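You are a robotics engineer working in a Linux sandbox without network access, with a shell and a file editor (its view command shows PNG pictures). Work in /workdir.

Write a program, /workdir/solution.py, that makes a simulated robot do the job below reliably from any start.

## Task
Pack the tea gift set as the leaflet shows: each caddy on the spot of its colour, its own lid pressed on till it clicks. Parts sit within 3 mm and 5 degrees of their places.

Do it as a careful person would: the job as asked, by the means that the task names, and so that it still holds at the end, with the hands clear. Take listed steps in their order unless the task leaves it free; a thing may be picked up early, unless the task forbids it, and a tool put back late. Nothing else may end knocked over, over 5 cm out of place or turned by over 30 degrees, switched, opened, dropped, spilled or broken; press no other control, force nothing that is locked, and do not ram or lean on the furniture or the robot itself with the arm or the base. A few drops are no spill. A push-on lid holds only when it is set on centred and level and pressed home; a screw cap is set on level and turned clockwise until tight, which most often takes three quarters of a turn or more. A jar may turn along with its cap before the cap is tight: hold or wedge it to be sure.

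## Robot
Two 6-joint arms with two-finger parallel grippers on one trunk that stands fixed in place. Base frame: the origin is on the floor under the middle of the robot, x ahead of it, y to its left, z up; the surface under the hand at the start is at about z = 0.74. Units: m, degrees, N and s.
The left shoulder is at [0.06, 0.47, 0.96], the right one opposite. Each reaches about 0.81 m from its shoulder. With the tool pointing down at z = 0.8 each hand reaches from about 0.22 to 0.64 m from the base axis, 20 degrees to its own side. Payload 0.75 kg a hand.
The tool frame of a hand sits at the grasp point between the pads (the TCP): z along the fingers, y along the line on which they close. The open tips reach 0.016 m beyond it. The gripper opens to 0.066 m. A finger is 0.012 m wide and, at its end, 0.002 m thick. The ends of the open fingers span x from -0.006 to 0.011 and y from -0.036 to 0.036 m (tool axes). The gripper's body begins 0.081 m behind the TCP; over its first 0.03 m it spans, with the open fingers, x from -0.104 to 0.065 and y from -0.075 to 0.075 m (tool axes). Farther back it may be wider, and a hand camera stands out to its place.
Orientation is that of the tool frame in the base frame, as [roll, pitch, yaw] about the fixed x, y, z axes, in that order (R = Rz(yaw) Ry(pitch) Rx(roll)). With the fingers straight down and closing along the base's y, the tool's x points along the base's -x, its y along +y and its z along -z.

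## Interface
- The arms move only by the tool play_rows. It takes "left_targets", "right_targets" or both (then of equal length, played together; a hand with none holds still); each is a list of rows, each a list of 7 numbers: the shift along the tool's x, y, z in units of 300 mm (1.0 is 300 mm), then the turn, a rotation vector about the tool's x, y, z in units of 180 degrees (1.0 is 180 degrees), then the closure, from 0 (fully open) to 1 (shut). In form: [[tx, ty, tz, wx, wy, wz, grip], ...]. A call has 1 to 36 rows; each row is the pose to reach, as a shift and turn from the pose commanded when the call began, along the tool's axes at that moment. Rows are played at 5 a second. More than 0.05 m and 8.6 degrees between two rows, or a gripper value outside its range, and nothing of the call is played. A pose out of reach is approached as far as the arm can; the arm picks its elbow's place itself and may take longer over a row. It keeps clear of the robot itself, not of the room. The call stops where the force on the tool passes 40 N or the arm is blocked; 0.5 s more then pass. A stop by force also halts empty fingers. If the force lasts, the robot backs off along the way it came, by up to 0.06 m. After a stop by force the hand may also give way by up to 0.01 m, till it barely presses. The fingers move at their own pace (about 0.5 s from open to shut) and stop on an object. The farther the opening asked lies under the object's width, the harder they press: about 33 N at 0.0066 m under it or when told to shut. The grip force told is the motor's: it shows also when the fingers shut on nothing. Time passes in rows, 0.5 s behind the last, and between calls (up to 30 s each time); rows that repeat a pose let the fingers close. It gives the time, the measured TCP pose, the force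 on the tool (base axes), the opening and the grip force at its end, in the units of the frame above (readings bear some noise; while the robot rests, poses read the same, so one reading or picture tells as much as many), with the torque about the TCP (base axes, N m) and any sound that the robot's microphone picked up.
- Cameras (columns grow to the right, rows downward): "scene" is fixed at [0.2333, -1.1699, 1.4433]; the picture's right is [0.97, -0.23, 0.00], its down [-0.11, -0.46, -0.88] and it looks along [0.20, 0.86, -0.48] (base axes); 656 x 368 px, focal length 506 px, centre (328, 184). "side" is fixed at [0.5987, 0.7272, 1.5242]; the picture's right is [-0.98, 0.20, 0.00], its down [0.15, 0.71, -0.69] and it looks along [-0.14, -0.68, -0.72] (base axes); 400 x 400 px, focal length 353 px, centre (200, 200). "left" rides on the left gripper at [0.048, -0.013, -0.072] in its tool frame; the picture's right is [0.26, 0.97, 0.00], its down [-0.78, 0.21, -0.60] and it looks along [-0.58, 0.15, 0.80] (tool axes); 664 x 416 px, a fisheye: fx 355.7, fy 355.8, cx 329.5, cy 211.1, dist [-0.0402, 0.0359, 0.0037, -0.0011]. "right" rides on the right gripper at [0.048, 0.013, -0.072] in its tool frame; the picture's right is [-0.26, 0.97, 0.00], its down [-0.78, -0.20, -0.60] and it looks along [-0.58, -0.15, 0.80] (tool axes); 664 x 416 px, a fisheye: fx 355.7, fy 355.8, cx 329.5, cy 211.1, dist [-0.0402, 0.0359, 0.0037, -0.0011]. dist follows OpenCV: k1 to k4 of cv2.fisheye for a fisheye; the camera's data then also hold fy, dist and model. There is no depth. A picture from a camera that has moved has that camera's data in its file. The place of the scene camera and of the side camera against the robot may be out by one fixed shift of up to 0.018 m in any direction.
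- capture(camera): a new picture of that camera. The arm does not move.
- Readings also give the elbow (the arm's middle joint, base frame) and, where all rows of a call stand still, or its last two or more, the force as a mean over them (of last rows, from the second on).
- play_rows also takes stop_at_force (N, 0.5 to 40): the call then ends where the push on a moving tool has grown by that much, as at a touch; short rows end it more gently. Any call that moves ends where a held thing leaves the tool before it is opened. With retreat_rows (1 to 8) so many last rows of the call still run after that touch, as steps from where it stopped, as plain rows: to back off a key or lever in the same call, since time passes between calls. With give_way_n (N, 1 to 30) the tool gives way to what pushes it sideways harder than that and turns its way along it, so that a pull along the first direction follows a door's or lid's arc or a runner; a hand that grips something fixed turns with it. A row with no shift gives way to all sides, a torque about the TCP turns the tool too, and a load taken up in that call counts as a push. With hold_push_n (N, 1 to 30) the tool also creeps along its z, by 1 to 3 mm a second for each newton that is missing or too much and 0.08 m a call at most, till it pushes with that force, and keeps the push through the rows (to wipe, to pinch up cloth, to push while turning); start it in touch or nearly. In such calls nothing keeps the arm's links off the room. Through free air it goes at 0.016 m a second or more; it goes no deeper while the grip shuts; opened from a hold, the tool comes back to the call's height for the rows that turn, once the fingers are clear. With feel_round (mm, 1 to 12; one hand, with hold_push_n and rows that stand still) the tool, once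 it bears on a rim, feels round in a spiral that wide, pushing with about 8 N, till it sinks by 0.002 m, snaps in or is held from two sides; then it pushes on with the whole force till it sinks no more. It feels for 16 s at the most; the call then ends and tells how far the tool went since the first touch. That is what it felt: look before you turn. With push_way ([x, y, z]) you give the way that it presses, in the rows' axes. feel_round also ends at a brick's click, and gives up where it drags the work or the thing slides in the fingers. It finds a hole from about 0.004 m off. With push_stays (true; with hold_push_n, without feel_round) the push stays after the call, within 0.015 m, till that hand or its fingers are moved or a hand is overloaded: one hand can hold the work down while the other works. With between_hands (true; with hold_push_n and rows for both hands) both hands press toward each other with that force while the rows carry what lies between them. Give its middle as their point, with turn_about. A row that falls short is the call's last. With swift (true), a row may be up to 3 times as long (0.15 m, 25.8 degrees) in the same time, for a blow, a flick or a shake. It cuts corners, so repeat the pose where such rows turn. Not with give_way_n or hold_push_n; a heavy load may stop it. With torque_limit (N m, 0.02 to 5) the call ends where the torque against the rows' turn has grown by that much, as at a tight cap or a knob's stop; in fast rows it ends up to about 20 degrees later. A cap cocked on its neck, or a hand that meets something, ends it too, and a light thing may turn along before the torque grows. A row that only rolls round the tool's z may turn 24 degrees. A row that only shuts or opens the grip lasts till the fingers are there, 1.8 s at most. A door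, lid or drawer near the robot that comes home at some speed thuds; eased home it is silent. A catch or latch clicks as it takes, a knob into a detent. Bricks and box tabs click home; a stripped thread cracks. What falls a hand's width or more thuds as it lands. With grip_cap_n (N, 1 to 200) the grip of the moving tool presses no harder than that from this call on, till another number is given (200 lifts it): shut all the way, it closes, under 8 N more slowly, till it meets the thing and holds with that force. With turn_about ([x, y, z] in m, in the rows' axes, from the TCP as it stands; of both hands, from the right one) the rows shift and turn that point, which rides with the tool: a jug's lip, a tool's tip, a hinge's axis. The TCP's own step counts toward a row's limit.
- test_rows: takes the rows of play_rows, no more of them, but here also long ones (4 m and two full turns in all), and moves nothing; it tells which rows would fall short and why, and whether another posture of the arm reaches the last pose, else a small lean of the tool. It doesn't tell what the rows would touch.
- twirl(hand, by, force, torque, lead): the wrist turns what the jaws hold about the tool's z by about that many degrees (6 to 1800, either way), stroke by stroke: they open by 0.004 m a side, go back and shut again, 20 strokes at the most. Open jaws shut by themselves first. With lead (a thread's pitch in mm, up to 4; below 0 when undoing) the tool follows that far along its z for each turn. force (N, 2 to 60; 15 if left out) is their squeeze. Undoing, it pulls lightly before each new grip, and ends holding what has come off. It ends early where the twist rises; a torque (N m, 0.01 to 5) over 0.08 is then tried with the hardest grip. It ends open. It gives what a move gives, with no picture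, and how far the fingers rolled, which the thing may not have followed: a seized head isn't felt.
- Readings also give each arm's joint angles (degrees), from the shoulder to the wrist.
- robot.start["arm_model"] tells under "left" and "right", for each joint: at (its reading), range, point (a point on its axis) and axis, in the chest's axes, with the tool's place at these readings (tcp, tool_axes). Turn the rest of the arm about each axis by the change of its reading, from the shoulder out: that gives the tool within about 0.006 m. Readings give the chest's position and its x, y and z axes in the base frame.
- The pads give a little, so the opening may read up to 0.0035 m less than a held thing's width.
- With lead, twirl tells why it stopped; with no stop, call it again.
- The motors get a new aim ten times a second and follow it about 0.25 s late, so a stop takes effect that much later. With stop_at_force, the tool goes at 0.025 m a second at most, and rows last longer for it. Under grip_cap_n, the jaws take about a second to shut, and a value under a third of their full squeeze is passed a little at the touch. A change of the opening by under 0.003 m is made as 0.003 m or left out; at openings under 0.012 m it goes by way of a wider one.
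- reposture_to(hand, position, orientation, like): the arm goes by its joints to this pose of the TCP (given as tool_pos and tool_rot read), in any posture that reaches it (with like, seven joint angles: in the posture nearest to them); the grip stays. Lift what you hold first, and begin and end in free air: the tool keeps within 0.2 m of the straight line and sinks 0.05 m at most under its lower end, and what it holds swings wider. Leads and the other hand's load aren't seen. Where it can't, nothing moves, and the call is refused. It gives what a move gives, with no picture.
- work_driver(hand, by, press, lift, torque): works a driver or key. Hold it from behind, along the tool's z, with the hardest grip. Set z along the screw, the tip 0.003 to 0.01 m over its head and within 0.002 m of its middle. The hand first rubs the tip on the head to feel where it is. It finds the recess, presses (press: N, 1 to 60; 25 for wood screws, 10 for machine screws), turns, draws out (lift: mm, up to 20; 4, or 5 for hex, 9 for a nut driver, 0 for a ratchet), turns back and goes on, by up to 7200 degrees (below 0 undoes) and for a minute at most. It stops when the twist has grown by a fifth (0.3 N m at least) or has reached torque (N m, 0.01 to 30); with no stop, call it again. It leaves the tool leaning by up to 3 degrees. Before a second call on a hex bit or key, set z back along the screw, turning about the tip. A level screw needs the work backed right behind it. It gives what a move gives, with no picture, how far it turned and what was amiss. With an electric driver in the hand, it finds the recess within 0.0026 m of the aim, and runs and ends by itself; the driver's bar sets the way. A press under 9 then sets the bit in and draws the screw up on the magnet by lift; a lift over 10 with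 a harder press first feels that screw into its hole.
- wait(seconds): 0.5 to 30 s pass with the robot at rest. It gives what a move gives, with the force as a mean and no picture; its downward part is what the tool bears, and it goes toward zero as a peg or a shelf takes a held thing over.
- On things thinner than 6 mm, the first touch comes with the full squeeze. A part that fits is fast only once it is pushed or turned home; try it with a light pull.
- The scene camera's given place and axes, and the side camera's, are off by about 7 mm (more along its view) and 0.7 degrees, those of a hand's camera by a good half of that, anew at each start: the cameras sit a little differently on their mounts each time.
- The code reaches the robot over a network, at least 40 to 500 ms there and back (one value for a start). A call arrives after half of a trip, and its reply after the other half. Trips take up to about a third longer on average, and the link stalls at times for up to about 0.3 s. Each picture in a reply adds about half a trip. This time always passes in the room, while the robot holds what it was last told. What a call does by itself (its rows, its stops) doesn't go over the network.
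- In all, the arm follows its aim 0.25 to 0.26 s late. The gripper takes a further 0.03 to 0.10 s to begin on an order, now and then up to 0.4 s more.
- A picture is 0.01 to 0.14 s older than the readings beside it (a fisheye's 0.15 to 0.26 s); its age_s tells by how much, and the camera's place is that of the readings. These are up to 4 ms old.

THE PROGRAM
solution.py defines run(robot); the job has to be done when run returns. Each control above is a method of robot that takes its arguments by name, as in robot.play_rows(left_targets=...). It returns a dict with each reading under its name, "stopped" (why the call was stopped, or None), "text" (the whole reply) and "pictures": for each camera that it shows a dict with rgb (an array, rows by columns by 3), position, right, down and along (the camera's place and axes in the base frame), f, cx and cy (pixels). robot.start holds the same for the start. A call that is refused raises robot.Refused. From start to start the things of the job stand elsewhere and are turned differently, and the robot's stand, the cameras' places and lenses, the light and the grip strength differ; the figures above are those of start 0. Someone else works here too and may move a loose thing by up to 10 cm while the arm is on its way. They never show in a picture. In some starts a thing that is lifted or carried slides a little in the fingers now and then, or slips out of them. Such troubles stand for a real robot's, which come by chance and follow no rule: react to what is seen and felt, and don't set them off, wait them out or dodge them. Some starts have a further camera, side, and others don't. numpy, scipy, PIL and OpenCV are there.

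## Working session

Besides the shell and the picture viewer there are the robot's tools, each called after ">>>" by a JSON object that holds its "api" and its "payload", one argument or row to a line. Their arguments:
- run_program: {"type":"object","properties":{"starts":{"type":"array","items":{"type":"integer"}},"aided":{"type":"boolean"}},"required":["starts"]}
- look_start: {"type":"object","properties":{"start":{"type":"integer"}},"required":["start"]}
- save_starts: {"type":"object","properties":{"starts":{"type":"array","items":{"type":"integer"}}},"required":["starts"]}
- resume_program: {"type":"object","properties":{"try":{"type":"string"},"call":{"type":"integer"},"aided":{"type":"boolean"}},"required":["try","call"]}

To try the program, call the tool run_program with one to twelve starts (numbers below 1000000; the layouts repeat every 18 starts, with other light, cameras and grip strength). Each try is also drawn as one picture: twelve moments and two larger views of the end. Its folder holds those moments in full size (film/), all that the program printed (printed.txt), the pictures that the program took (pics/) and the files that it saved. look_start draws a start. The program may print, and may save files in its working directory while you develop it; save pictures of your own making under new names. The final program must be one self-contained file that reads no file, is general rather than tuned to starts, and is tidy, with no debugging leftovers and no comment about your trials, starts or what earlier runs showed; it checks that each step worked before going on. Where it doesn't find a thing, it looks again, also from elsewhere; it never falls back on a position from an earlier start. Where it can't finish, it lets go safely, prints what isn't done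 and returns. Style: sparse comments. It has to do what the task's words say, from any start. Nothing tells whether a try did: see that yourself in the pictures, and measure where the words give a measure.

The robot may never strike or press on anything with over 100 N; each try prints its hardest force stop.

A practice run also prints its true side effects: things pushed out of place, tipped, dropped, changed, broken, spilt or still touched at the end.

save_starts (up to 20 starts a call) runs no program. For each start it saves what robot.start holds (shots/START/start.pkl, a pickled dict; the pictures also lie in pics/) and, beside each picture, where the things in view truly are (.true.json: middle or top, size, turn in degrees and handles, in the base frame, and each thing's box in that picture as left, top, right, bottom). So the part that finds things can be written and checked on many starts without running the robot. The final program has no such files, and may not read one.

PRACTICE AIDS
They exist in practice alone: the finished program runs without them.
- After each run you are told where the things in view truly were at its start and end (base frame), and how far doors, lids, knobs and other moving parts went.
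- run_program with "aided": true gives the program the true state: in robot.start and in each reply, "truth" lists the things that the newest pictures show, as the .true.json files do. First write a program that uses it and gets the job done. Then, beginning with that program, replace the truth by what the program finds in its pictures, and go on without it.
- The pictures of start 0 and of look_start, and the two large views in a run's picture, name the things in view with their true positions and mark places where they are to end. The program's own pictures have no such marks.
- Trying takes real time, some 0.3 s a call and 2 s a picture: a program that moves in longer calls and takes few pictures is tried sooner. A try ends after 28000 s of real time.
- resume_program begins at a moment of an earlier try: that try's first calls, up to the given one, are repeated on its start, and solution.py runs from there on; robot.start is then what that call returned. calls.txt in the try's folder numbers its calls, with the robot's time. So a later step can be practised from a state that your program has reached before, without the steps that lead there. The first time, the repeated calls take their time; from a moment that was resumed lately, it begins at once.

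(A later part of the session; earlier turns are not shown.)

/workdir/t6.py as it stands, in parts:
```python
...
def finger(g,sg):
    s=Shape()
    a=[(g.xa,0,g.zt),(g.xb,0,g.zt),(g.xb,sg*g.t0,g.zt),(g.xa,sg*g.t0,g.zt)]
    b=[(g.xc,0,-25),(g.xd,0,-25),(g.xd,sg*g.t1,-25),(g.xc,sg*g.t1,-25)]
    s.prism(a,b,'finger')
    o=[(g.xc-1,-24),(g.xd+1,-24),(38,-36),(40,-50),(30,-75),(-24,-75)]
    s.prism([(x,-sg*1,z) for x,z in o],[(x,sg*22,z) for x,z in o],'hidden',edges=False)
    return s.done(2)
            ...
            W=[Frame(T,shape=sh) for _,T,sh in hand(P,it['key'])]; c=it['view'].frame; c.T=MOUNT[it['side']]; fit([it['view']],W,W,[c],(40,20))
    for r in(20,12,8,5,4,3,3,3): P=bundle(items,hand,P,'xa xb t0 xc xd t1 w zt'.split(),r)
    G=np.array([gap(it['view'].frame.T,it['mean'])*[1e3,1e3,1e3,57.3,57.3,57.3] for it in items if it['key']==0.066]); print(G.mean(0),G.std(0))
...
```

View /workdir/v/a.png

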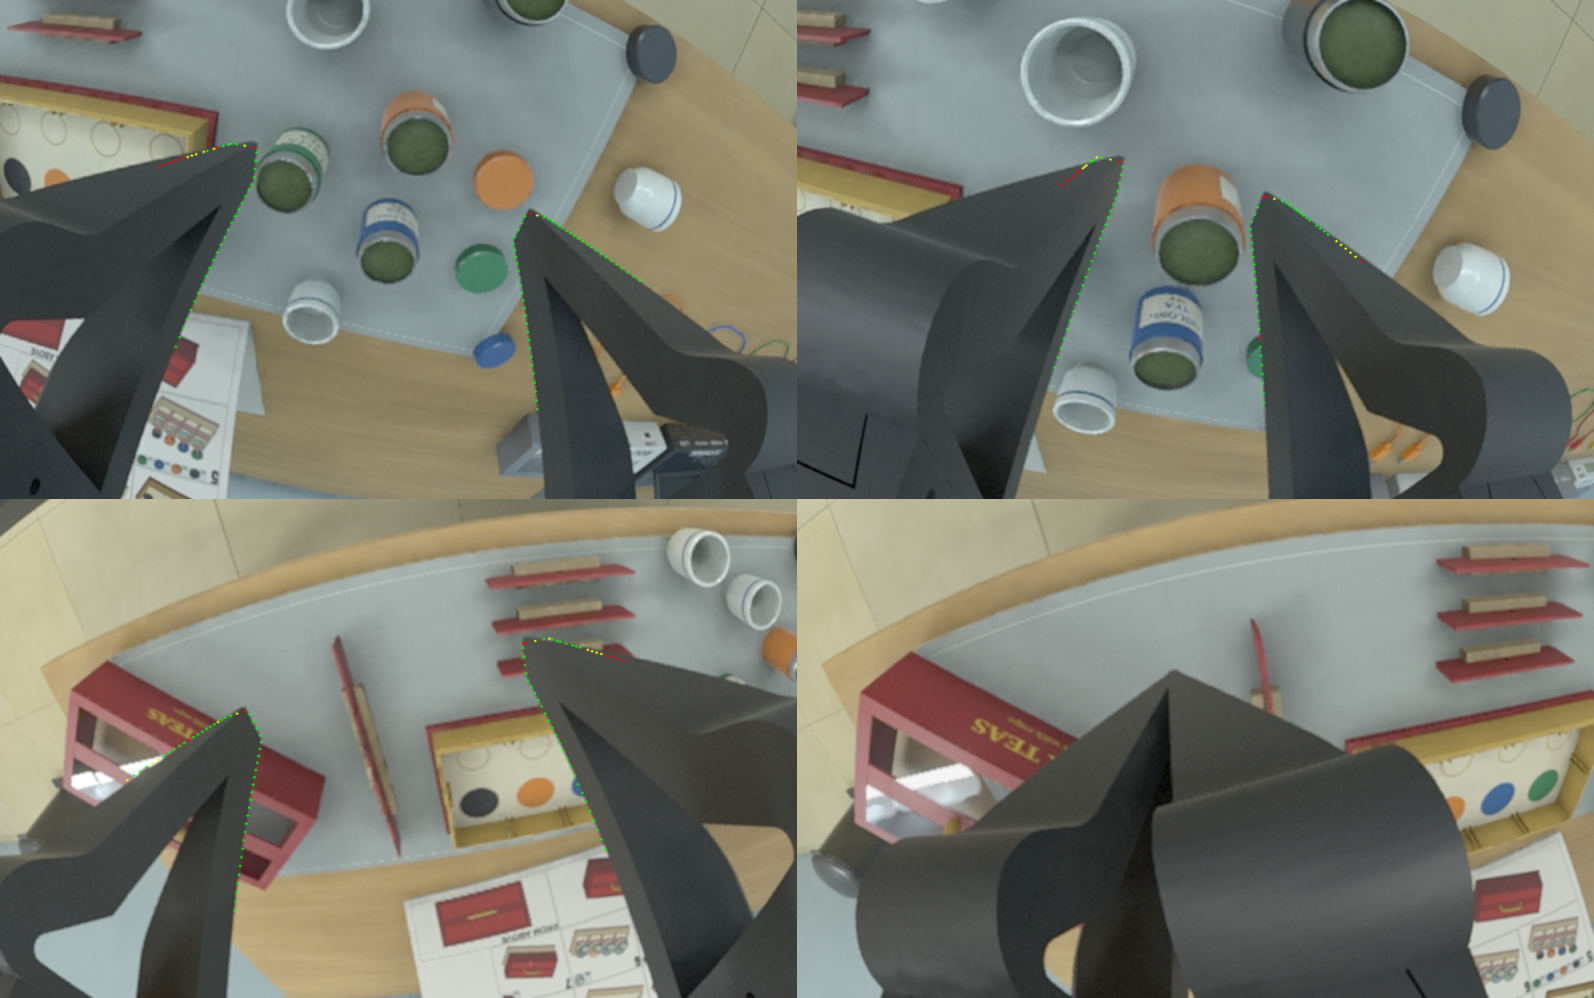

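```bash
cd /workdir; sed -i "s/^P=dict(xa.*/P=dict(xa=-1.5,xb=7,zt=16.5,t0=0.8,xc=-9,xd=22,t1=9,w=0,y1=0)/; s/for r in(20,12,8,5,4,3,3,3): P=bundle(items,hand,P,'xa xb t0 xc xd t1 w zt'.split(),r)/for k,r in enumerate((20,12,8,5,4,3,3,3,3)): P=bundle(items,hand,P,('xa xb xc xd t1 zt'+(' t0 w y1' if k>3 else '')).split(),r)/; s/b=\[(g.xc,0,-25),(g.xd,0,-25)/b=[(g.xc,sg*g.y1,-25),(g.xd,sg*g.y1,-25)/" t6.py; python3 t6.py | tail -19
```

```text
 [ 0.      0.      0.      1.    ]]
n 4629 mad 0.8795328989340788 xa=-0.93(0.17) xb=9.04(0.17) xc=-8.18(0.17) xd=19.52(0.19) t1=13.43(0.33) zt=16.62(0.17)
n 4538 mad 0.8341601078156464 xa=-0.92(0.17) xb=9.09(0.17) xc=-8.25(0.17) xd=19.47(0.20) t1=12.64(0.37) zt=16.52(0.17)
n 4570 mad 0.7869017965728731 xa=-0.89(0.17) xb=9.12(0.17) xc=-8.38(0.17) xd=19.36(0.20) t1=12.94(0.36) zt=16.46(0.17)
n 4522 mad 0.6421628580194028 xa=-0.79(0.17) xb=9.21(0.17) xc=-8.71(0.17) xd=18.81(0.20) t1=14.73(0.38) zt=16.27(0.17)
n 4372 mad 0.21292278584789945 xa=-0.96(0.18) xb=8.98(0.18) xc=-14.40(0.20) xd=17.62(0.21) t1=18.79(0.43) zt=16.39(0.20) t0=1.65(0.20) w=-0.06(0.03) y1=3.27(0.06)
n 4221 mad 0.20910826124277043 xa=-1.09(0.18) xb=8.87(0.18) xc=-15.69(0.23) xd=17.35(0.23) t1=19.42(0.52) zt=16.58(0.20) t0=1.66(0.10) w=-0.02(0.04) y1=3.96(0.08)
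n 4139 mad 0.19657750974421775 xa=-1.15(0.18) xb=8.81(0.18) xc=-15.79(0.23) xd=17.32(0.23) t1=19.48(0.54) zt=16.74(0.20) t0=1.66(0.10) w=-0.01(0.04) y1=3.97(0.09)
n 4146 mad 0.19713613803837066 xa=-1.16(0.18) xb=8.81(0.18) xc=-15.80(0.23) xd=17.33(0.23) t1=19.47(0.54) zt=16.75(0.20) t0=1.65(0.10) w=-0.01(0.04) y1=3.97(0.09)
n 4144 mad 0.19755097086678403 xa=-1.16(0.18) xb=8.81(0.18) xc=-15.80(0.23) xd=17.32(0.23) t1=19.48(0.54) zt=16.75(0.20) t0=1.65(0.10) w=-0.01(0.04) y1=3.97(0.09)
[ 0.0623 -0.3499  0.0314 -0.0063  0.004   0.0128] [2.703  1.7231 3.1191 0.0801 0.0605 0.1395]
0 left [-0.8023  2.3075  3.0289 -0.1338  0.0555 -0.037 ]
0 right [ 3.1689 -1.3436 -1.8135 -0.0398  0.1026  0.1903]
1 left [-3.6743 -4.7259  0.4069  0.033  -0.0393  0.1495]
1 right [ 2.7425 -3.2081 -0.8163  0.1487  0.0476  0.1031]
7 left [-0.4265  2.1753  5.5716 -0.0601  0.0014 -0.0607]
7 right [ 4.8093  0.9929  1.6757 -0.0593  0.1428  0.0318]
17 left [ 1.2008  1.0768  1.0894  0.1019  0.057  -0.2833]
17 right [-0.8962  1.5652  3.3104 -0.2131 -0.0601  0.0803]
```

View /workdir/v/a.png

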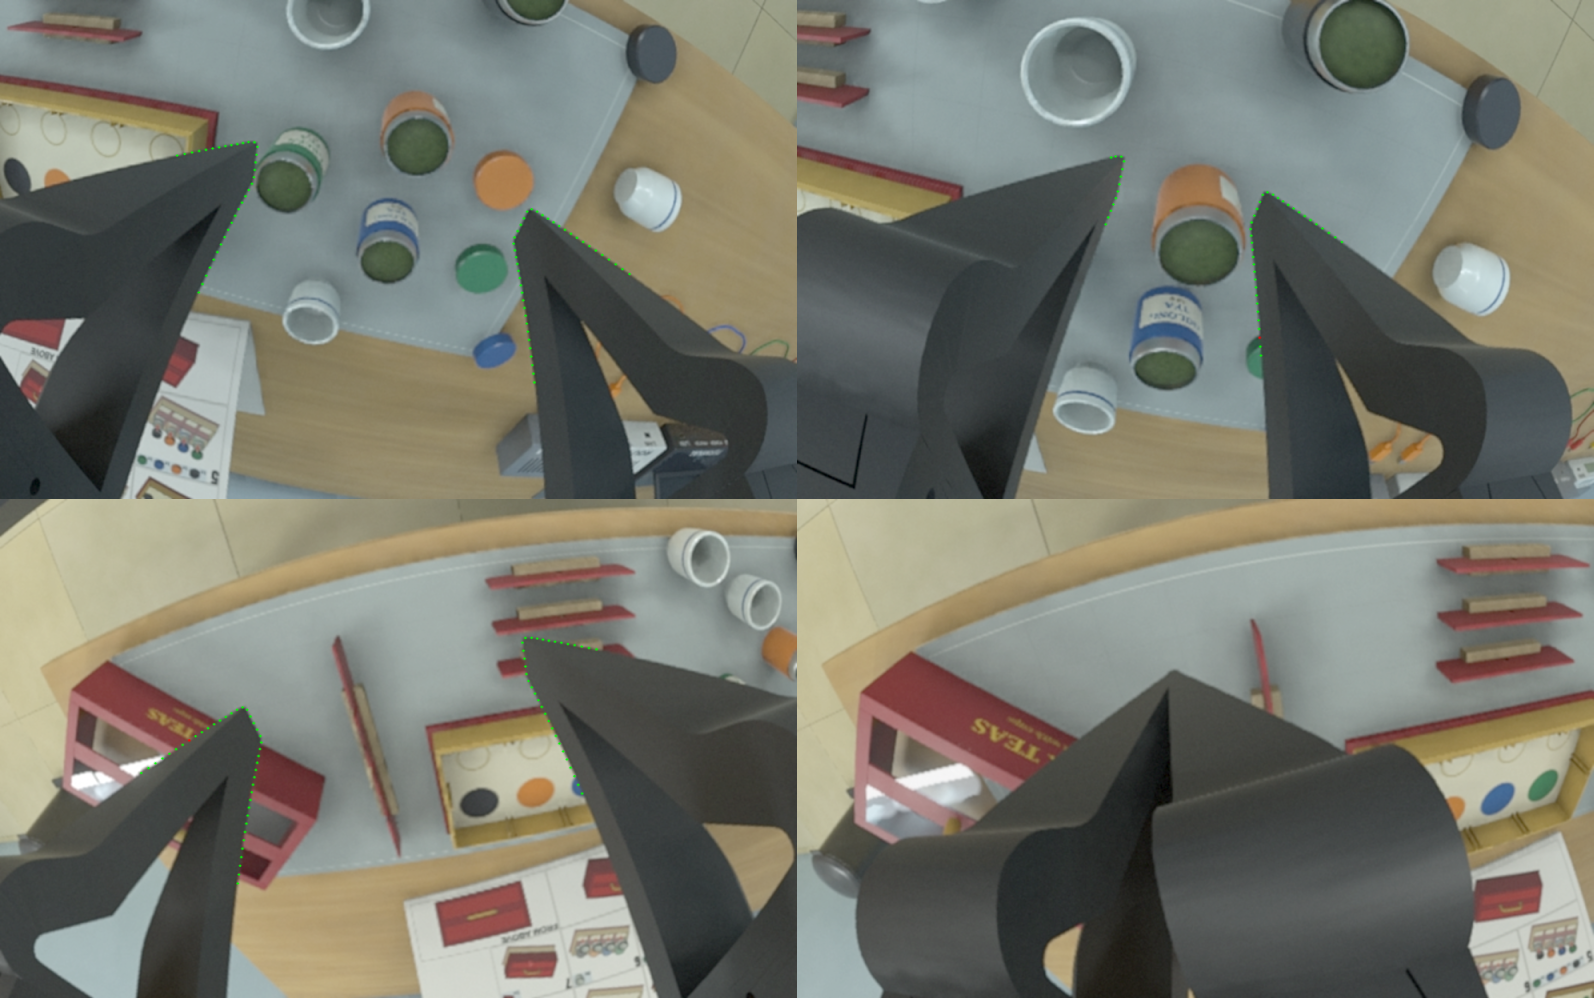

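```bash
cd /workdir && ls -la . src exp runs v | head -120
```

```text
.:
total 324852
drwxr-xr-x  9 agent agent      4096 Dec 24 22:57 .
drwxr-xr-x 22 root  root       4096 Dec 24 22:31 ..
-rw-r--r--  1 agent agent      5108 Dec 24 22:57 ba.py
-rw-r--r--  1 agent agent      2356 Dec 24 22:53 cal0.py
-rw-r--r--  1 agent agent 166270071 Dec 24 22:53 cal1.pkl
-rw-r--r--  1 agent agent 166270427 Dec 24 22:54 cal2.pkl
-rw-r--r--  1 agent agent       169 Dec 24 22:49 dev.py
drwxr-xr-x  2 agent agent      4096 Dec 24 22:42 exp
-rw-r--r--  1 agent agent       780 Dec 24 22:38 mont.py
drwxr-xr-x  2 agent agent      4096 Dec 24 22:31 pics
drwxr-xr-x  7 agent agent      4096 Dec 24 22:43 runs
drwxr-xr-x 20 agent agent      4096 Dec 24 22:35 shots
-rw-r--r--  1 agent agent      4349 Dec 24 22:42 solution.py
drwxr-xr-x  2 agent agent      4096 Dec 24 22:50 src
drwxr-xr-x  3 agent agent      4096 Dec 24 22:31 start0
-rw-r--r--  1 agent agent      1211 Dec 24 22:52 t1.py
-rw-r--r--  1 agent agent       758 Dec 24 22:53 t2.py
-rw-r--r--  1 agent agent      1565 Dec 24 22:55 t3.py
-rw-r--r--  1 agent agent      1795 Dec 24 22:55 t4.py
-rw-r--r--  1 agent agent      1030 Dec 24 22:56 t5.py
-rw-r--r--  1 agent agent      2410 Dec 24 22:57 t6.py
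-rw-r--r--  1 agent agent       647 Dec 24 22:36 tr.py
drwxr-xr-x  2 agent agent      4096 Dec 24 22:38 v

exp:
total 20
drwxr-xr-x 2 agent agent 4096 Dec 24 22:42 .
drwxr-xr-x 9 agent agent 4096 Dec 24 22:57 ..
-rw-r--r-- 1 agent agent 2142 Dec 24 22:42 base.py
-rw-r--r-- 1 agent agent  690 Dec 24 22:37 e1.py
-rw-r--r-- 1 agent agent 2207 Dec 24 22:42 e2.py

runs:
total 28
drwxr-xr-x 7 agent agent 4096 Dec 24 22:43 .
drwxr-xr-x 9 agent agent 4096 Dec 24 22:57 ..
drwxr-xr-x 4 agent agent 4096 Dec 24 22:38 002_start0
drwxr-xr-x 4 agent agent 4096 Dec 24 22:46 003_start0
drwxr-xr-x 4 agent agent 4096 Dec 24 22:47 003_start1
drwxr-xr-x 4 agent agent 4096 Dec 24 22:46 003_start17
drwxr-xr-x 4 agent agent 4096 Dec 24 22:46 003_start7

src:
total 36
drwxr-xr-x 2 agent agent 4096 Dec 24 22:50 .
drwxr-xr-x 9 agent agent 4096 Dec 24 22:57 ..
-rw-r--r-- 1 agent agent 2169 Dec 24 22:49 a_geom.py
-rw-r--r-- 1 agent agent 6322 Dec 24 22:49 b_shape.py
-rw-r--r-- 1 agent agent 9075 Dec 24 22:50 c_vision.py
-rw-r--r-- 1 agent agent  858 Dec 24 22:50 p0_palette.py

v:
total 16116
drwxr-xr-x 2 agent agent    4096 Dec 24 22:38 .
drwxr-xr-x 9 agent agent    4096 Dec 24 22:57 ..
-rw-r--r-- 1 agent agent 1714465 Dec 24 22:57 a.png
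-rw-r--r-- 1 agent agent 2168222 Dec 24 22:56 b.png
-rw-r--r-- 1 agent agent 1603989 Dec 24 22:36 s0_left.png
-rw-r--r-- 1 agent agent 1770705 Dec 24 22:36 s0_right.png
-rw-r--r-- 1 agent agent 1712607 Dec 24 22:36 s0_scene.png
-rw-r--r-- 1 agent agent 1015605 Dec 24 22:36 s0_side.png
-rw-r--r-- 1 agent agent 3352351 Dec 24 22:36 scenes0.png
-rw-r--r-- 1 agent agent 3138691 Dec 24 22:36 scenes1.png
```

```bash
cd /workdir && for f in src/*.py dev.py tr.py mont.py exp/base.py; do echo "#### $f"; cat $f; done
```

```text
#### src/a_geom.py
"""Packs the tea gift set: dividers, caddies, lids, cups, cover."""
import itertools
import math

import cv2
import numpy as np
from scipy.spatial.transform import Rotation

MM = 0.001
DEG = math.pi / 180
TABLE_Z = 0.740
MAT_Z = 0.749
UP = np.array([0.0, 0.0, 1.0])


# ---------------------------------------------------------------- geometry

def rot(vector):
    return Rotation.from_rotvec(vector).as_matrix()


def rot_x(degrees):
    return rot([degrees * DEG, 0, 0])


def rot_y(degrees):
    return rot([0, degrees * DEG, 0])


def rot_z(degrees):
    return rot([0, 0, degrees * DEG])


def rotvec(R):
    return Rotation.from_matrix(R).as_rotvec()


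def pose(position=(0, 0, 0), R=None):
    T = np.eye(4)
    T[:3, 3] = position
    if R is not None:
        T[:3, :3] = R
    return T


def inv(T):
    return pose(-T[:3, :3].T @ T[:3, 3], T[:3, :3].T)


def apply(T, points):
    return np.asarray(points, float) @ T[:3, :3].T + T[:3, 3]


def shifted(T, shift):
    return pose(T[:3, 3] + shift, T[:3, :3])


def nudged(T, step):
    """T after a shift and a turn about its own origin, both in the parent's axes."""
    return pose(T[:3, 3] + step[:3], rot(step[3:]) @ T[:3, :3])


def gap(A, B):
    """The step that nudges B onto A."""
    return np.concatenate([A[:3, 3] - B[:3, 3], rotvec(A[:3, :3] @ B[:3, :3].T)])


def unit(v):
    v = np.asarray(v, float)
    return v / np.maximum(np.linalg.norm(v, axis=-1, keepdims=True), 1e-12)


def norm(v):
    return float(np.linalg.norm(v))


def angle(a, b):
    return math.acos(np.clip(unit(a) @ unit(b), -1, 1)) / DEG


def heading(v):
    return math.atan2(v[1], v[0]) / DEG


def swing(a, b):
    """The smallest rotation that takes direction a to direction b."""
    axis = np.cross(a, b)
    if norm(axis) < 1e-9:
        axis = np.cross(a, [0.6, 0.8, 0.1])
    return rot(unit(axis) * angle(a, b) * DEG)


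def spread(x, y, z, roll, pitch, yaw):
    """A pose covariance from deviations in millimetres and degrees."""
    return np.diag(np.square([x * MM, y * MM, z * MM, roll * DEG, pitch * DEG, yaw * DEG]))


def turned(cov, R):
    both = np.kron(np.eye(2), R)
    return both @ cov @ both.T

#### src/b_shape.py

# ---------------------------------------------------------------- solid models

class Shape:
    """A union of convex prisms and upright cone sections, given in millimetres."""

    def __init__(self):
        self.prisms, self.cones, self.lines, self.circles = [], [], [], []

    def prism(self, near, far, material, cap=None, edges=True):
        """A solid between two matching polygons; cap is the far face's material."""
        near, far = np.array(near, float) * MM, np.array(far, float) * MM
        inside = np.vstack([near, far]).mean(0)
        count = len(near)
        faces = [near, far] + [np.array([near[i - 1], near[i], far[i], far[i - 1]]) for i in range(count)]
        planes = []
        for k, face in enumerate(faces):
            normal = unit(np.cross(face, np.roll(face, -1, 0)).sum(0))
            normal *= np.sign(normal @ (face.mean(0) - inside))
            planes.append([*normal, normal @ face.mean(0), MATERIAL[cap if k == 1 and cap else material]])
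        self.prisms.append((np.array(planes), np.vstack([near, far])))
        if edges:
            for i in range(count):
                self.lines += [(near[i - 1], near[i]), (far[i - 1], far[i]), (near[i], far[i])]
        return self

    def box(self, xs, ys, zs, material, top=None, edges=True):
        outline = [(xs[0], ys[0]), (xs[1], ys[0]), (xs[1], ys[1]), (xs[0], ys[1])]
        return self.prism([(*p, zs[0]) for p in outline], [(*p, zs[1]) for p in outline], material, top, edges)

    def cone(self, zs, radii, material, top=None, bottom=None, at=(0, 0), rims=(0, 1)):
        self.cones.append([*np.multiply([*at, *zs, *radii], MM),
                           *(MATERIAL[m or material] for m in (material, top, bottom))])
        self.circles += [np.multiply([*at, zs[k], radii[k]], MM) for k in rims]
        return self

    def done(self, step):
        width = max([len(p) for p, _ in self.prisms], default=0)
        self.planes = np.array([np.resize(p, (width, 5)) for p, _ in self.prisms])
        self.cones = np.array(self.cones).reshape(-1, 9)
        self.step = step * MM
        points, tangents = [np.zeros((0, 3))], [np.zeros((0, 3))]
        for a, b in self.lines:
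            count = int(norm(b - a) / self.step + 0.3)
            points.append(a + np.outer((np.arange(count) + 0.5) / max(count, 1), b - a))
            tangents.append(np.tile(unit(b - a), (count, 1)))
        for x, y, z, radius in self.circles:
            turn = np.linspace(0, 2 * np.pi, 48, endpoint=False)
            points.append(np.column_stack([x + radius * np.cos(turn), y + radius * np.sin(turn), z + 0 * turn]))
            tangents.append(np.column_stack([-np.sin(turn), np.cos(turn), 0 * turn]))
        self.points, self.tangents = np.vstack(points), np.vstack(tangents)
        corners = [c for _, c in self.prisms]
        for x, y, z0, z1, r0, r1, *_ in self.cones:
            corners.append([[x - max(r0, r1), y - max(r0, r1), z0], [x + max(r0, r1), y + max(r0, r1), z1]])
        corners = np.vstack(corners)
        self.low, self.high = corners.min(0), corners.max(0)
        return self

    def outline(self, eye):
        """Edge samples with tangents, including the cones' silhouettes as seen from eye."""
        points, tangents = [self.points], [self.tangents]
        for x, y, z0, z1, r0, r1, *_ in self.cones:
            count = int((z1 - z0) / self.step + 0.5)
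            reach = math.hypot(eye[0] - x, eye[1] - y)
            radius = r0 + (r1 - r0) * (eye[2] - z0) / (z1 - z0)
            if count == 0 or reach <= abs(radius):
                continue
            for sign in (-1, 1):
                turn = math.atan2(eye[1] - y, eye[0] - x) + sign * math.acos(radius / reach)
                a, b = (np.array([x + r * math.cos(turn), y + r * math.sin(turn), z]) for r, z in ((r0, z0), (r1, z1)))
                points.append(a + np.outer((np.arange(count) + 0.5) / count, b - a))
                tangents.append(np.tile(unit(b - a), (count, 1)))
        return np.vstack(points), np.vstack(tangents)

    def cast(self, eye, rays):
        """Distance to the first hit along each ray, and the material there."""
        depth, material = np.full(len(rays), np.inf), np.zeros(len(rays), int)
        rays = np.where(np.abs(rays) < 1e-9, 1e-9, rays)
        a, b = (self.low - eye) / rays, (self.high - eye) / rays
        near = np.flatnonzero(np.maximum(np.minimum(a, b).max(1), 0) <= np.maximum(a, b).min(1))
        if len(near) == 0:
            return depth, material
        rays, hits, kinds = rays[near], [], []
        with np.errstate(divide="ignore", invalid="ignore"):
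            if len(self.planes):
                slope = np.einsum("mkj,nj->kmn", self.planes[..., :3], rays, optimize=True)
                reach = (self.planes[..., 3] - self.planes[..., :3] @ eye).T[..., None] / slope
                enter = np.where(slope < 0, reach, -np.inf)
                first, leave = enter.max(0), np.where(slope > 0, reach, np.inf).min(0)
                hits.append(np.where((first <= leave) & (first > 0), first, np.inf))
                kinds.append(np.take_along_axis(self.planes[..., 4], enter.argmax(0), 1))
            if len(self.cones):
                x, y, z0, z1, r0, r1, side, top, bottom = self.cones.T[..., None]
                ex, ey, slope = eye[0] - x, eye[1] - y, (r1 - r0) / (z1 - z0)
                radius = r0 + slope * (eye[2] - z0)
                dx, dy, dz = rays.T
                qa = dx * dx + dy * dy - (slope * dz) ** 2
                qb = ex * dx + ey * dy - radius * slope * dz
                t = (-qb - np.sqrt(qb * qb - qa * (ex * ex + ey * ey - radius * radius))) / qa
                z = eye[2] + t * dz
                hits.append(np.where((t > 0) & (z >= z0) & (z <= z1), t, np.inf))
                kinds.append(side + 0 * dz)
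                for level, radius, kind in ((z1, r1, top), (z0, r0, bottom)):
                    t = (level - eye[2]) / dz
                    hits.append(np.where((t > 0) & (np.hypot(ex + t * dx, ey + t * dy) <= radius), t, np.inf))
                    kinds.append(kind + 0 * dz)
        hits, kinds = np.vstack(hits), np.vstack(kinds)
        first, each = hits.argmin(0), np.arange(len(near))
        depth[near], material[near] = hits[first, each], kinds[first, each]
        return depth, material

#### src/c_vision.py

# ---------------------------------------------------------------- pictures and model fitting

def tones(rgb):
    """Log brightness and two log colour ratios."""
    v = np.log(np.maximum(rgb, 0) + 10.0)
    return np.stack([v.mean(-1), v[..., 0] - v[..., 1], v[..., 2] - (v[..., 0] + v[..., 1]) / 2], -1)


MATERIAL = {name: k for k, name in enumerate(PALETTE)}
TONE = tones(np.array([p[:3] for p in PALETTE.values()], float))
TONE_WIDTH = np.array([p[3:] for p in PALETTE.values()], float)


def misfit(tone, material):
    return np.square((tone - TONE[material]) / TONE_WIDTH[material]).sum(-1)


class Frame:
    """A pose within a parent frame, with its covariance and perhaps a solid shape."""

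    def __init__(self, T, parent=None, shape=None, cov=None):
        self.T, self.parent, self.shape, self.cov = T, parent, shape, cov

    @property
    def world(self):
        return self.T if self.parent is None else self.parent.world @ self.T

    def within(self, other):
        return self is other or (self.parent is not None and self.parent.within(other))


class View:
    """One fisheye picture and the frame of the camera that took it."""

    def __init__(self, picture, frame, gain=(1, 1, 1)):
        self.frame = frame
        self.focal = np.array([picture["f"], picture.get("fy", picture["f"])])
        self.centre = np.array([picture["cx"], picture["cy"]]) - 0.5
        self.dist = np.asarray(picture.get("dist", np.zeros(4)), float)
        self.raw = np.asarray(picture["rgb"])
        self.size = np.array(self.raw.shape[1::-1])
        self.balance(gain)

    def balance(self, gain):
        self.gain = np.asarray(gain, float)
        self.rgb = cv2.GaussianBlur(self.raw.astype(np.float32), (0, 0), 0.6) * self.gain.astype(np.float32)

    def _bent(self, theta):
        return theta * np.polyval([*self.dist[::-1], 1], theta * theta)

    def project(self, points):
        T = self.frame.world
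        local = (points - T[:3, 3]) @ T[:3, :3]
        off = np.maximum(np.hypot(local[..., 0], local[..., 1]), 1e-9)
        theta = np.minimum(np.arctan2(off, local[..., 2]), 1.4)
        return local[..., :2] * (self._bent(theta) / off)[..., None] * self.focal + self.centre

    def rays(self, pixels):
        flat = (pixels - self.centre) / self.focal
        bent = np.maximum(np.hypot(flat[..., 0], flat[..., 1]), 1e-9)
        table = np.linspace(0, 1.4, 400)
        theta = np.interp(bent, self._bent(table), table)
        local = np.concatenate([flat * (np.sin(theta) / bent)[..., None], np.cos(theta)[..., None]], -1)
        return local @ self.frame.world[:3, :3].T

    @property
    def eye(self):
        return self.frame.world[:3, 3]

    def inside(self, pixels, margin=2):
        return np.all((pixels >= margin) & (pixels <= self.size - 1 - margin), -1)

    def sample(self, pixels, image=None):
        image = self.rgb if image is None else image
        flat = pixels.reshape(-1, 2).astype(np.float32)
        padded = np.vstack([flat, np.zeros((512 - len(flat) % 512, 2), np.float32)]).reshape(-1, 512, 2)
        values = cv2.remap(image, padded, None, cv2.INTER_LINEAR, borderMode=cv2.BORDER_REPLICATE)
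        return values.reshape(-1, *image.shape[2:])[:len(flat)].reshape(pixels.shape[:-1] + image.shape[2:])

    def cast(self, rays, scene):
        """Depth, material and index of the body that each ray meets first."""
        depth = np.full(len(rays), np.inf)
        material, owner = np.zeros(len(rays), int), np.full(len(rays), -1)
        for k, body in enumerate(scene):
            T = body.world
            d, m = body.shape.cast((self.eye - T[:3, 3]) @ T[:3, :3], rays @ T[:3, :3])
            nearer = d < depth
            depth[nearer], material[nearer], owner[nearer] = d[nearer], m[nearer], k
        return depth, material, owner


class Edges:
    """The colour edges of one body that a view should show, and where they were found."""

    def __init__(self, view, body, scene, reach):
        self.view, self.body = view, body
        T = body.world
        points, tangents = body.shape.outline(apply(inv(T), view.eye))
        world = apply(T, points)
        pixels = view.project(world)
        keep = np.flatnonzero(view.inside(pixels, 5))
        distance = np.linalg.norm(world[keep] - view.eye, axis=1)
        keep = keep[view.cast(unit(world[keep] - view.eye), scene)[0] > distance - 1.5 * MM]
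        along = view.project(world[keep] + MM * tangents[keep] @ T[:3, :3].T) - pixels[keep]
        normals = unit(along)[:, ::-1] * [1, -1]
        probes = pixels[keep, None] + np.array([-2.6, -0.7, 0.7, 2.6])[:, None] * normals[:, None]
        sides = view.cast(view.rays(probes.reshape(-1, 2)), scene)[1].reshape(-1, 4)
        clean = (sides[:, 0] == sides[:, 1]) & (sides[:, 2] == sides[:, 3]) & (sides[:, 1] != sides[:, 2])
        clean &= (sides != MATERIAL["hidden"]).all(1) & (np.linalg.norm(along, axis=1) > 0.15)
        cells = np.column_stack([np.round(pixels[keep] / 4), sides[:, 1:3].min(1), sides[:, 1:3].max(1)])[clean]
        chosen = np.flatnonzero(clean)[np.unique(cells, axis=0, return_index=True)[1]]
        self.points, self.pixels = points[keep][chosen], pixels[keep][chosen]
        self.normals, self.sides = normals[chosen], sides[chosen, 1:3]
        self.expected = len(chosen)
        self._search(int(reach))

    def _search(self, reach):
        steps = np.arange(-reach - 3, reach + 4, dtype=float)
        line = self.pixels[:, None] + steps[:, None] * self.normals[:, None]
        across = self.normals[:, None, ::-1] * [1.3, -1.3]
        rgb = sum(self.view.sample(line + k * across) for k in (-1, 0, 1)) / 3
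        tone = tones(rgb)
        before, after = (tone[:, :-6] + tone[:, 1:-5]) / 2, (tone[:, 6:] + tone[:, 5:-1]) / 2
        first, second = self.sides[:, :1], self.sides[:, 1:]
        cost = misfit(before, first) + misfit(after, second)
        swapped = misfit(before, second) + misfit(after, first)
        slope = np.linalg.norm(rgb[:, 2:] - rgb[:, :-2], axis=2)
        low, mid, high = slope[:, 1:-3], slope[:, 2:-2], slope[:, 3:-1]
        contrast = np.linalg.norm((after - before) * [1, 1.5, 1.5], axis=2)
        good = (mid >= low) & (mid > high) & (mid > 5) & (contrast > 0.1) & (cost < 22) & (cost < swapped + 1)
        good &= self.view.inside(line[:, 3:-3], 3)
        score = cost - 8 * np.minimum(contrast, 0.6) + 4 * np.square(steps[3:-3] / reach)
        best = np.where(good, score, np.inf).argmin(1) if len(good) else np.zeros(0, int)
        each = np.arange(len(best))
        low, mid, high = low[each, best], mid[each, best], high[each, best]
        self.offsets = steps[3:-3][best] + 0.5 * (high - low) / np.maximum(2 * mid - low - high, 1e-6)
        self.found = good[each, best]

    def residuals(self):
        """Pixel residuals, their gradients by the world points, and those points."""
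        world = apply(self.body.world, self.points[self.found])
        moved = self.view.project(world + np.vstack([np.zeros(3), 1e-5 * np.eye(3)])[:, None])
        along = ((moved - self.pixels[self.found]) * self.normals[self.found]).sum(2)
        return along[0] - self.offsets[self.found], (along[1:] - along[0]).T / 1e-5, world

    def matched(self, within=1.5):
        return int((np.abs(self.residuals()[0]) < within).sum())


def fit(views, scene, bodies, free, reaches=(8, 4, 3)):
    """Moves the free frames, within their covariances, till the bodies' edges match the views.

    Returns the edges and the information that they and the priors hold about the free frames.
    """
    start = [frame.T for frame in free]
    prior = np.zeros((6 * len(free),) * 2)
    for k, frame in enumerate(free):
        prior[6 * k:6 * k + 6, 6 * k:6 * k + 6] = np.linalg.inv(frame.cov)
    for reach in reaches:
        edges = [Edges(view, body, scene, reach) for view in views for body in bodies]
        for width in np.geomspace(reach / 2, max(0.6, reach / 8), 5):
            info = prior.copy()
            pull = prior @ np.concatenate([gap(T, frame.T) for T, frame in zip(start, free)])
            for edge in edges:
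                if not edge.found.any():
                    continue
                residual, gradient, world = edge.residuals()
                J = np.zeros((len(residual), len(pull)))
                for k, frame in enumerate(free):
                    sign = edge.body.within(frame) - edge.view.frame.within(frame)
                    if sign:
                        R = np.eye(3) if frame.parent is None else frame.parent.world[:3, :3]
                        lever = np.cross(world - frame.world[:3, 3], gradient)
                        J[:, 6 * k:6 * k + 6] = sign * np.hstack([gradient @ R, lever @ R])
                weight = 1 / np.square(1 + np.square(residual / (2 * width))) / (0.5 + len(residual) / 60)
                info += (J.T * weight) @ J
                pull -= J.T @ (weight * residual)
            for frame, step in zip(free, np.linalg.solve(info, pull).reshape(-1, 6)):
                frame.T = nudged(frame.T, step)
    return edges, info

#### src/p0_palette.py

# Usual colour of each surface, and how far its three tones may stray.
PALETTE = {
    "any": (90, 90, 90, 9.0, 9.0, 9.0),
    "hidden": (30, 30, 30, 9.0, 9.0, 9.0),
    "finger": (30, 30, 30, 0.35, 0.08, 0.10),
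    "mat": (100, 105, 108, 0.30, 0.07, 0.08),
    "table": (125, 90, 50, 0.30, 0.09, 0.15),
    "holder": (105, 85, 58, 0.35, 0.08, 0.12),
    "cream": (160, 155, 135, 0.35, 0.07, 0.10),
    "gold": (130, 102, 35, 0.35, 0.09, 0.22),
    "red": (88, 20, 27, 0.35, 0.25, 0.16),
    "green": (25, 78, 45, 0.35, 0.20, 0.15),
    "blue": (25, 53, 120, 0.35, 0.18, 0.22),
    "orange": (160, 76, 30, 0.35, 0.16, 0.22),
    "black": (32, 32, 37, 0.35, 0.08, 0.10),
    "china": (150, 155, 156, 0.28, 0.07, 0.08),
    "stripe": (45, 62, 105, 0.35, 0.14, 0.22),
    "tin": (100, 102, 104, 0.50, 0.12, 0.15),
    "tea": (32, 38, 20, 0.35, 0.12, 0.20),
}

#### dev.py
import pickle,numpy as np,cv2,glob
def load(*parts):
    ns={}
    exec(compile(''.join(open(f'/workdir/src/{p}.py').read() for p in parts),'src','exec'),ns); return ns
#### tr.py
import json,glob,numpy as np
def truth(s):
    out=[]
    for f in sorted(glob.glob(f'shots/{s}/pics/*.true.json')):
        for t in json.load(open(f))['things']:
            if not any(t['name']==o['name'] and np.allclose(t.get('centre',t.get('top',0)),o.get('centre',o.get('top',0)),atol=.002) for o in out): out.append(t)
    return sorted(out,key=lambda t:t['name'])
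if __name__=='__main__':
  import sys
  for s in sys.argv[1:]:
    print('---',s)
    for t in truth(s): print('  ',t['name'],t.get('centre'),t['size'],t.get('yaw'),t.get('tilt'),{k:v for k,v in t.items() if k not in('name','centre','size','yaw','tilt','box','foot_top_z')})
#### mont.py
import cv2,numpy as np,sys
def montage(ims,cols,out,scale=1.0,labels=None):
    ims=[cv2.resize(i,None,fx=scale,fy=scale,interpolation=cv2.INTER_CUBIC if scale>1 else cv2.INTER_AREA) for i in ims]
    h=max(i.shape[0] for i in ims); w=max(i.shape[1] for i in ims)
    rows=(len(ims)+cols-1)//cols
    M=np.zeros((h*rows,w*cols,3),np.uint8)
    for k,i in enumerate(ims):
        i=i.copy()
        if labels: cv2.putText(i,str(labels[k]),(4,18),0,0.6,(0,255,255),2)
        M[k//cols*h:k//cols*h+i.shape[0],k%cols*w:k%cols*w+i.shape[1]]=i
    cv2.imwrite(out,M)
if __name__=='__main__':
    import os
    out,cols,scale=sys.argv[1],int(sys.argv[2]),float(sys.argv[3]); fs=sys.argv[4:]
    montage([cv2.imread(f) for f in fs],cols,out,scale,[os.path.basename(f)[:-4] for f in fs])
#### exp/base.py
import numpy as np, pickle, time
from scipy.spatial.transform import Rotation as Rot

def rpy(a): return Rot.from_euler('xyz', a, degrees=True).as_matrix()
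def rv(v): return Rot.from_rotvec(v).as_matrix()
def Rz(d): return rv([0,0,np.radians(d)])
def Ry(d): return rv([0,np.radians(d),0])
def Rx(d): return rv([np.radians(d),0,0])
DOWN = np.diag([-1.,1,-1])

class Arm:
    def __init__(s, robot, side):
        s.r=robot; s.side=side; s.last=robot.start
        s.p=np.array(robot.start[side+'_tool_pos']); s.R=rpy(robot.start[side+'_tool_rot']); s.g=0.
    def meas(s):
        return np.array(s.last[s.side+'_tool_pos']), rpy(s.last[s.side+'_tool_rot'])
    def rows(s,p,R,g,step=0.03,astep=7,hold=0):
        d=s.R.T@(np.array(p)-s.p); w=Rot.from_matrix(s.R.T@R).as_rotvec()
        n=int(max(1,np.ceil(np.linalg.norm(d)/step),np.ceil(np.degrees(np.linalg.norm(w))/astep)))
        rows=[[*(d*k/n/0.3),*(w*k/n/np.pi),g] for k in range(1,n+1)]
        return [[float(x) for x in r] for r in rows+[rows[-1]]*hold]
    def go(s,p=None,R=None,g=None,step=0.03,astep=7,hold=0,**kw):
        p=s.p if p is None else np.array(p,float); R=s.R if R is None else R; g=s.g if g is None else g
        rows=s.rows(p,R,g,step,astep,hold)
        s.last=s.r.play_rows(**{s.side+'_targets':rows},**kw)
        s.p,s.R,s.g=p,R,g
        return s.last
LOG=[]
def keep(tag,rep,arm=None):
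    d={k:v for k,v in rep.items()}
    d['tag']=tag
    if arm is not None: d['cmd']=(arm.side,arm.p.copy(),arm.R.copy())
    LOG.append(d)
def dump(): pickle.dump(LOG,open('log.pkl','wb'))

SH={'left':np.array([0.06,0.47,0.96]),'right':np.array([0.06,-0.47,0.96])}
def tool(az,lean,roll=0): return Rz(az)@Ry(-lean)@DOWN@Rz(roll)
def wristdist(side,p,R): return np.linalg.norm(np.array(p)-0.2*R[:,2]-SH[side])
def azto(side,p): return np.degrees(np.arctan2(p[1]-SH[side][1],p[0]-SH[side][0]))
CAM={'left':np.array([0.0483,-0.0127,-0.0716]),'right':np.array([0.0483,0.0127,-0.0716])}
def aim(side,target,dist,az,lean,roll=0,off=22):
    R=tool(az,lean,roll); a=np.radians(off)
    d=R@np.array([-np.sin(a),0,np.cos(a)])
    return np.array(target)-dist*d-R@CAM[side],R
```

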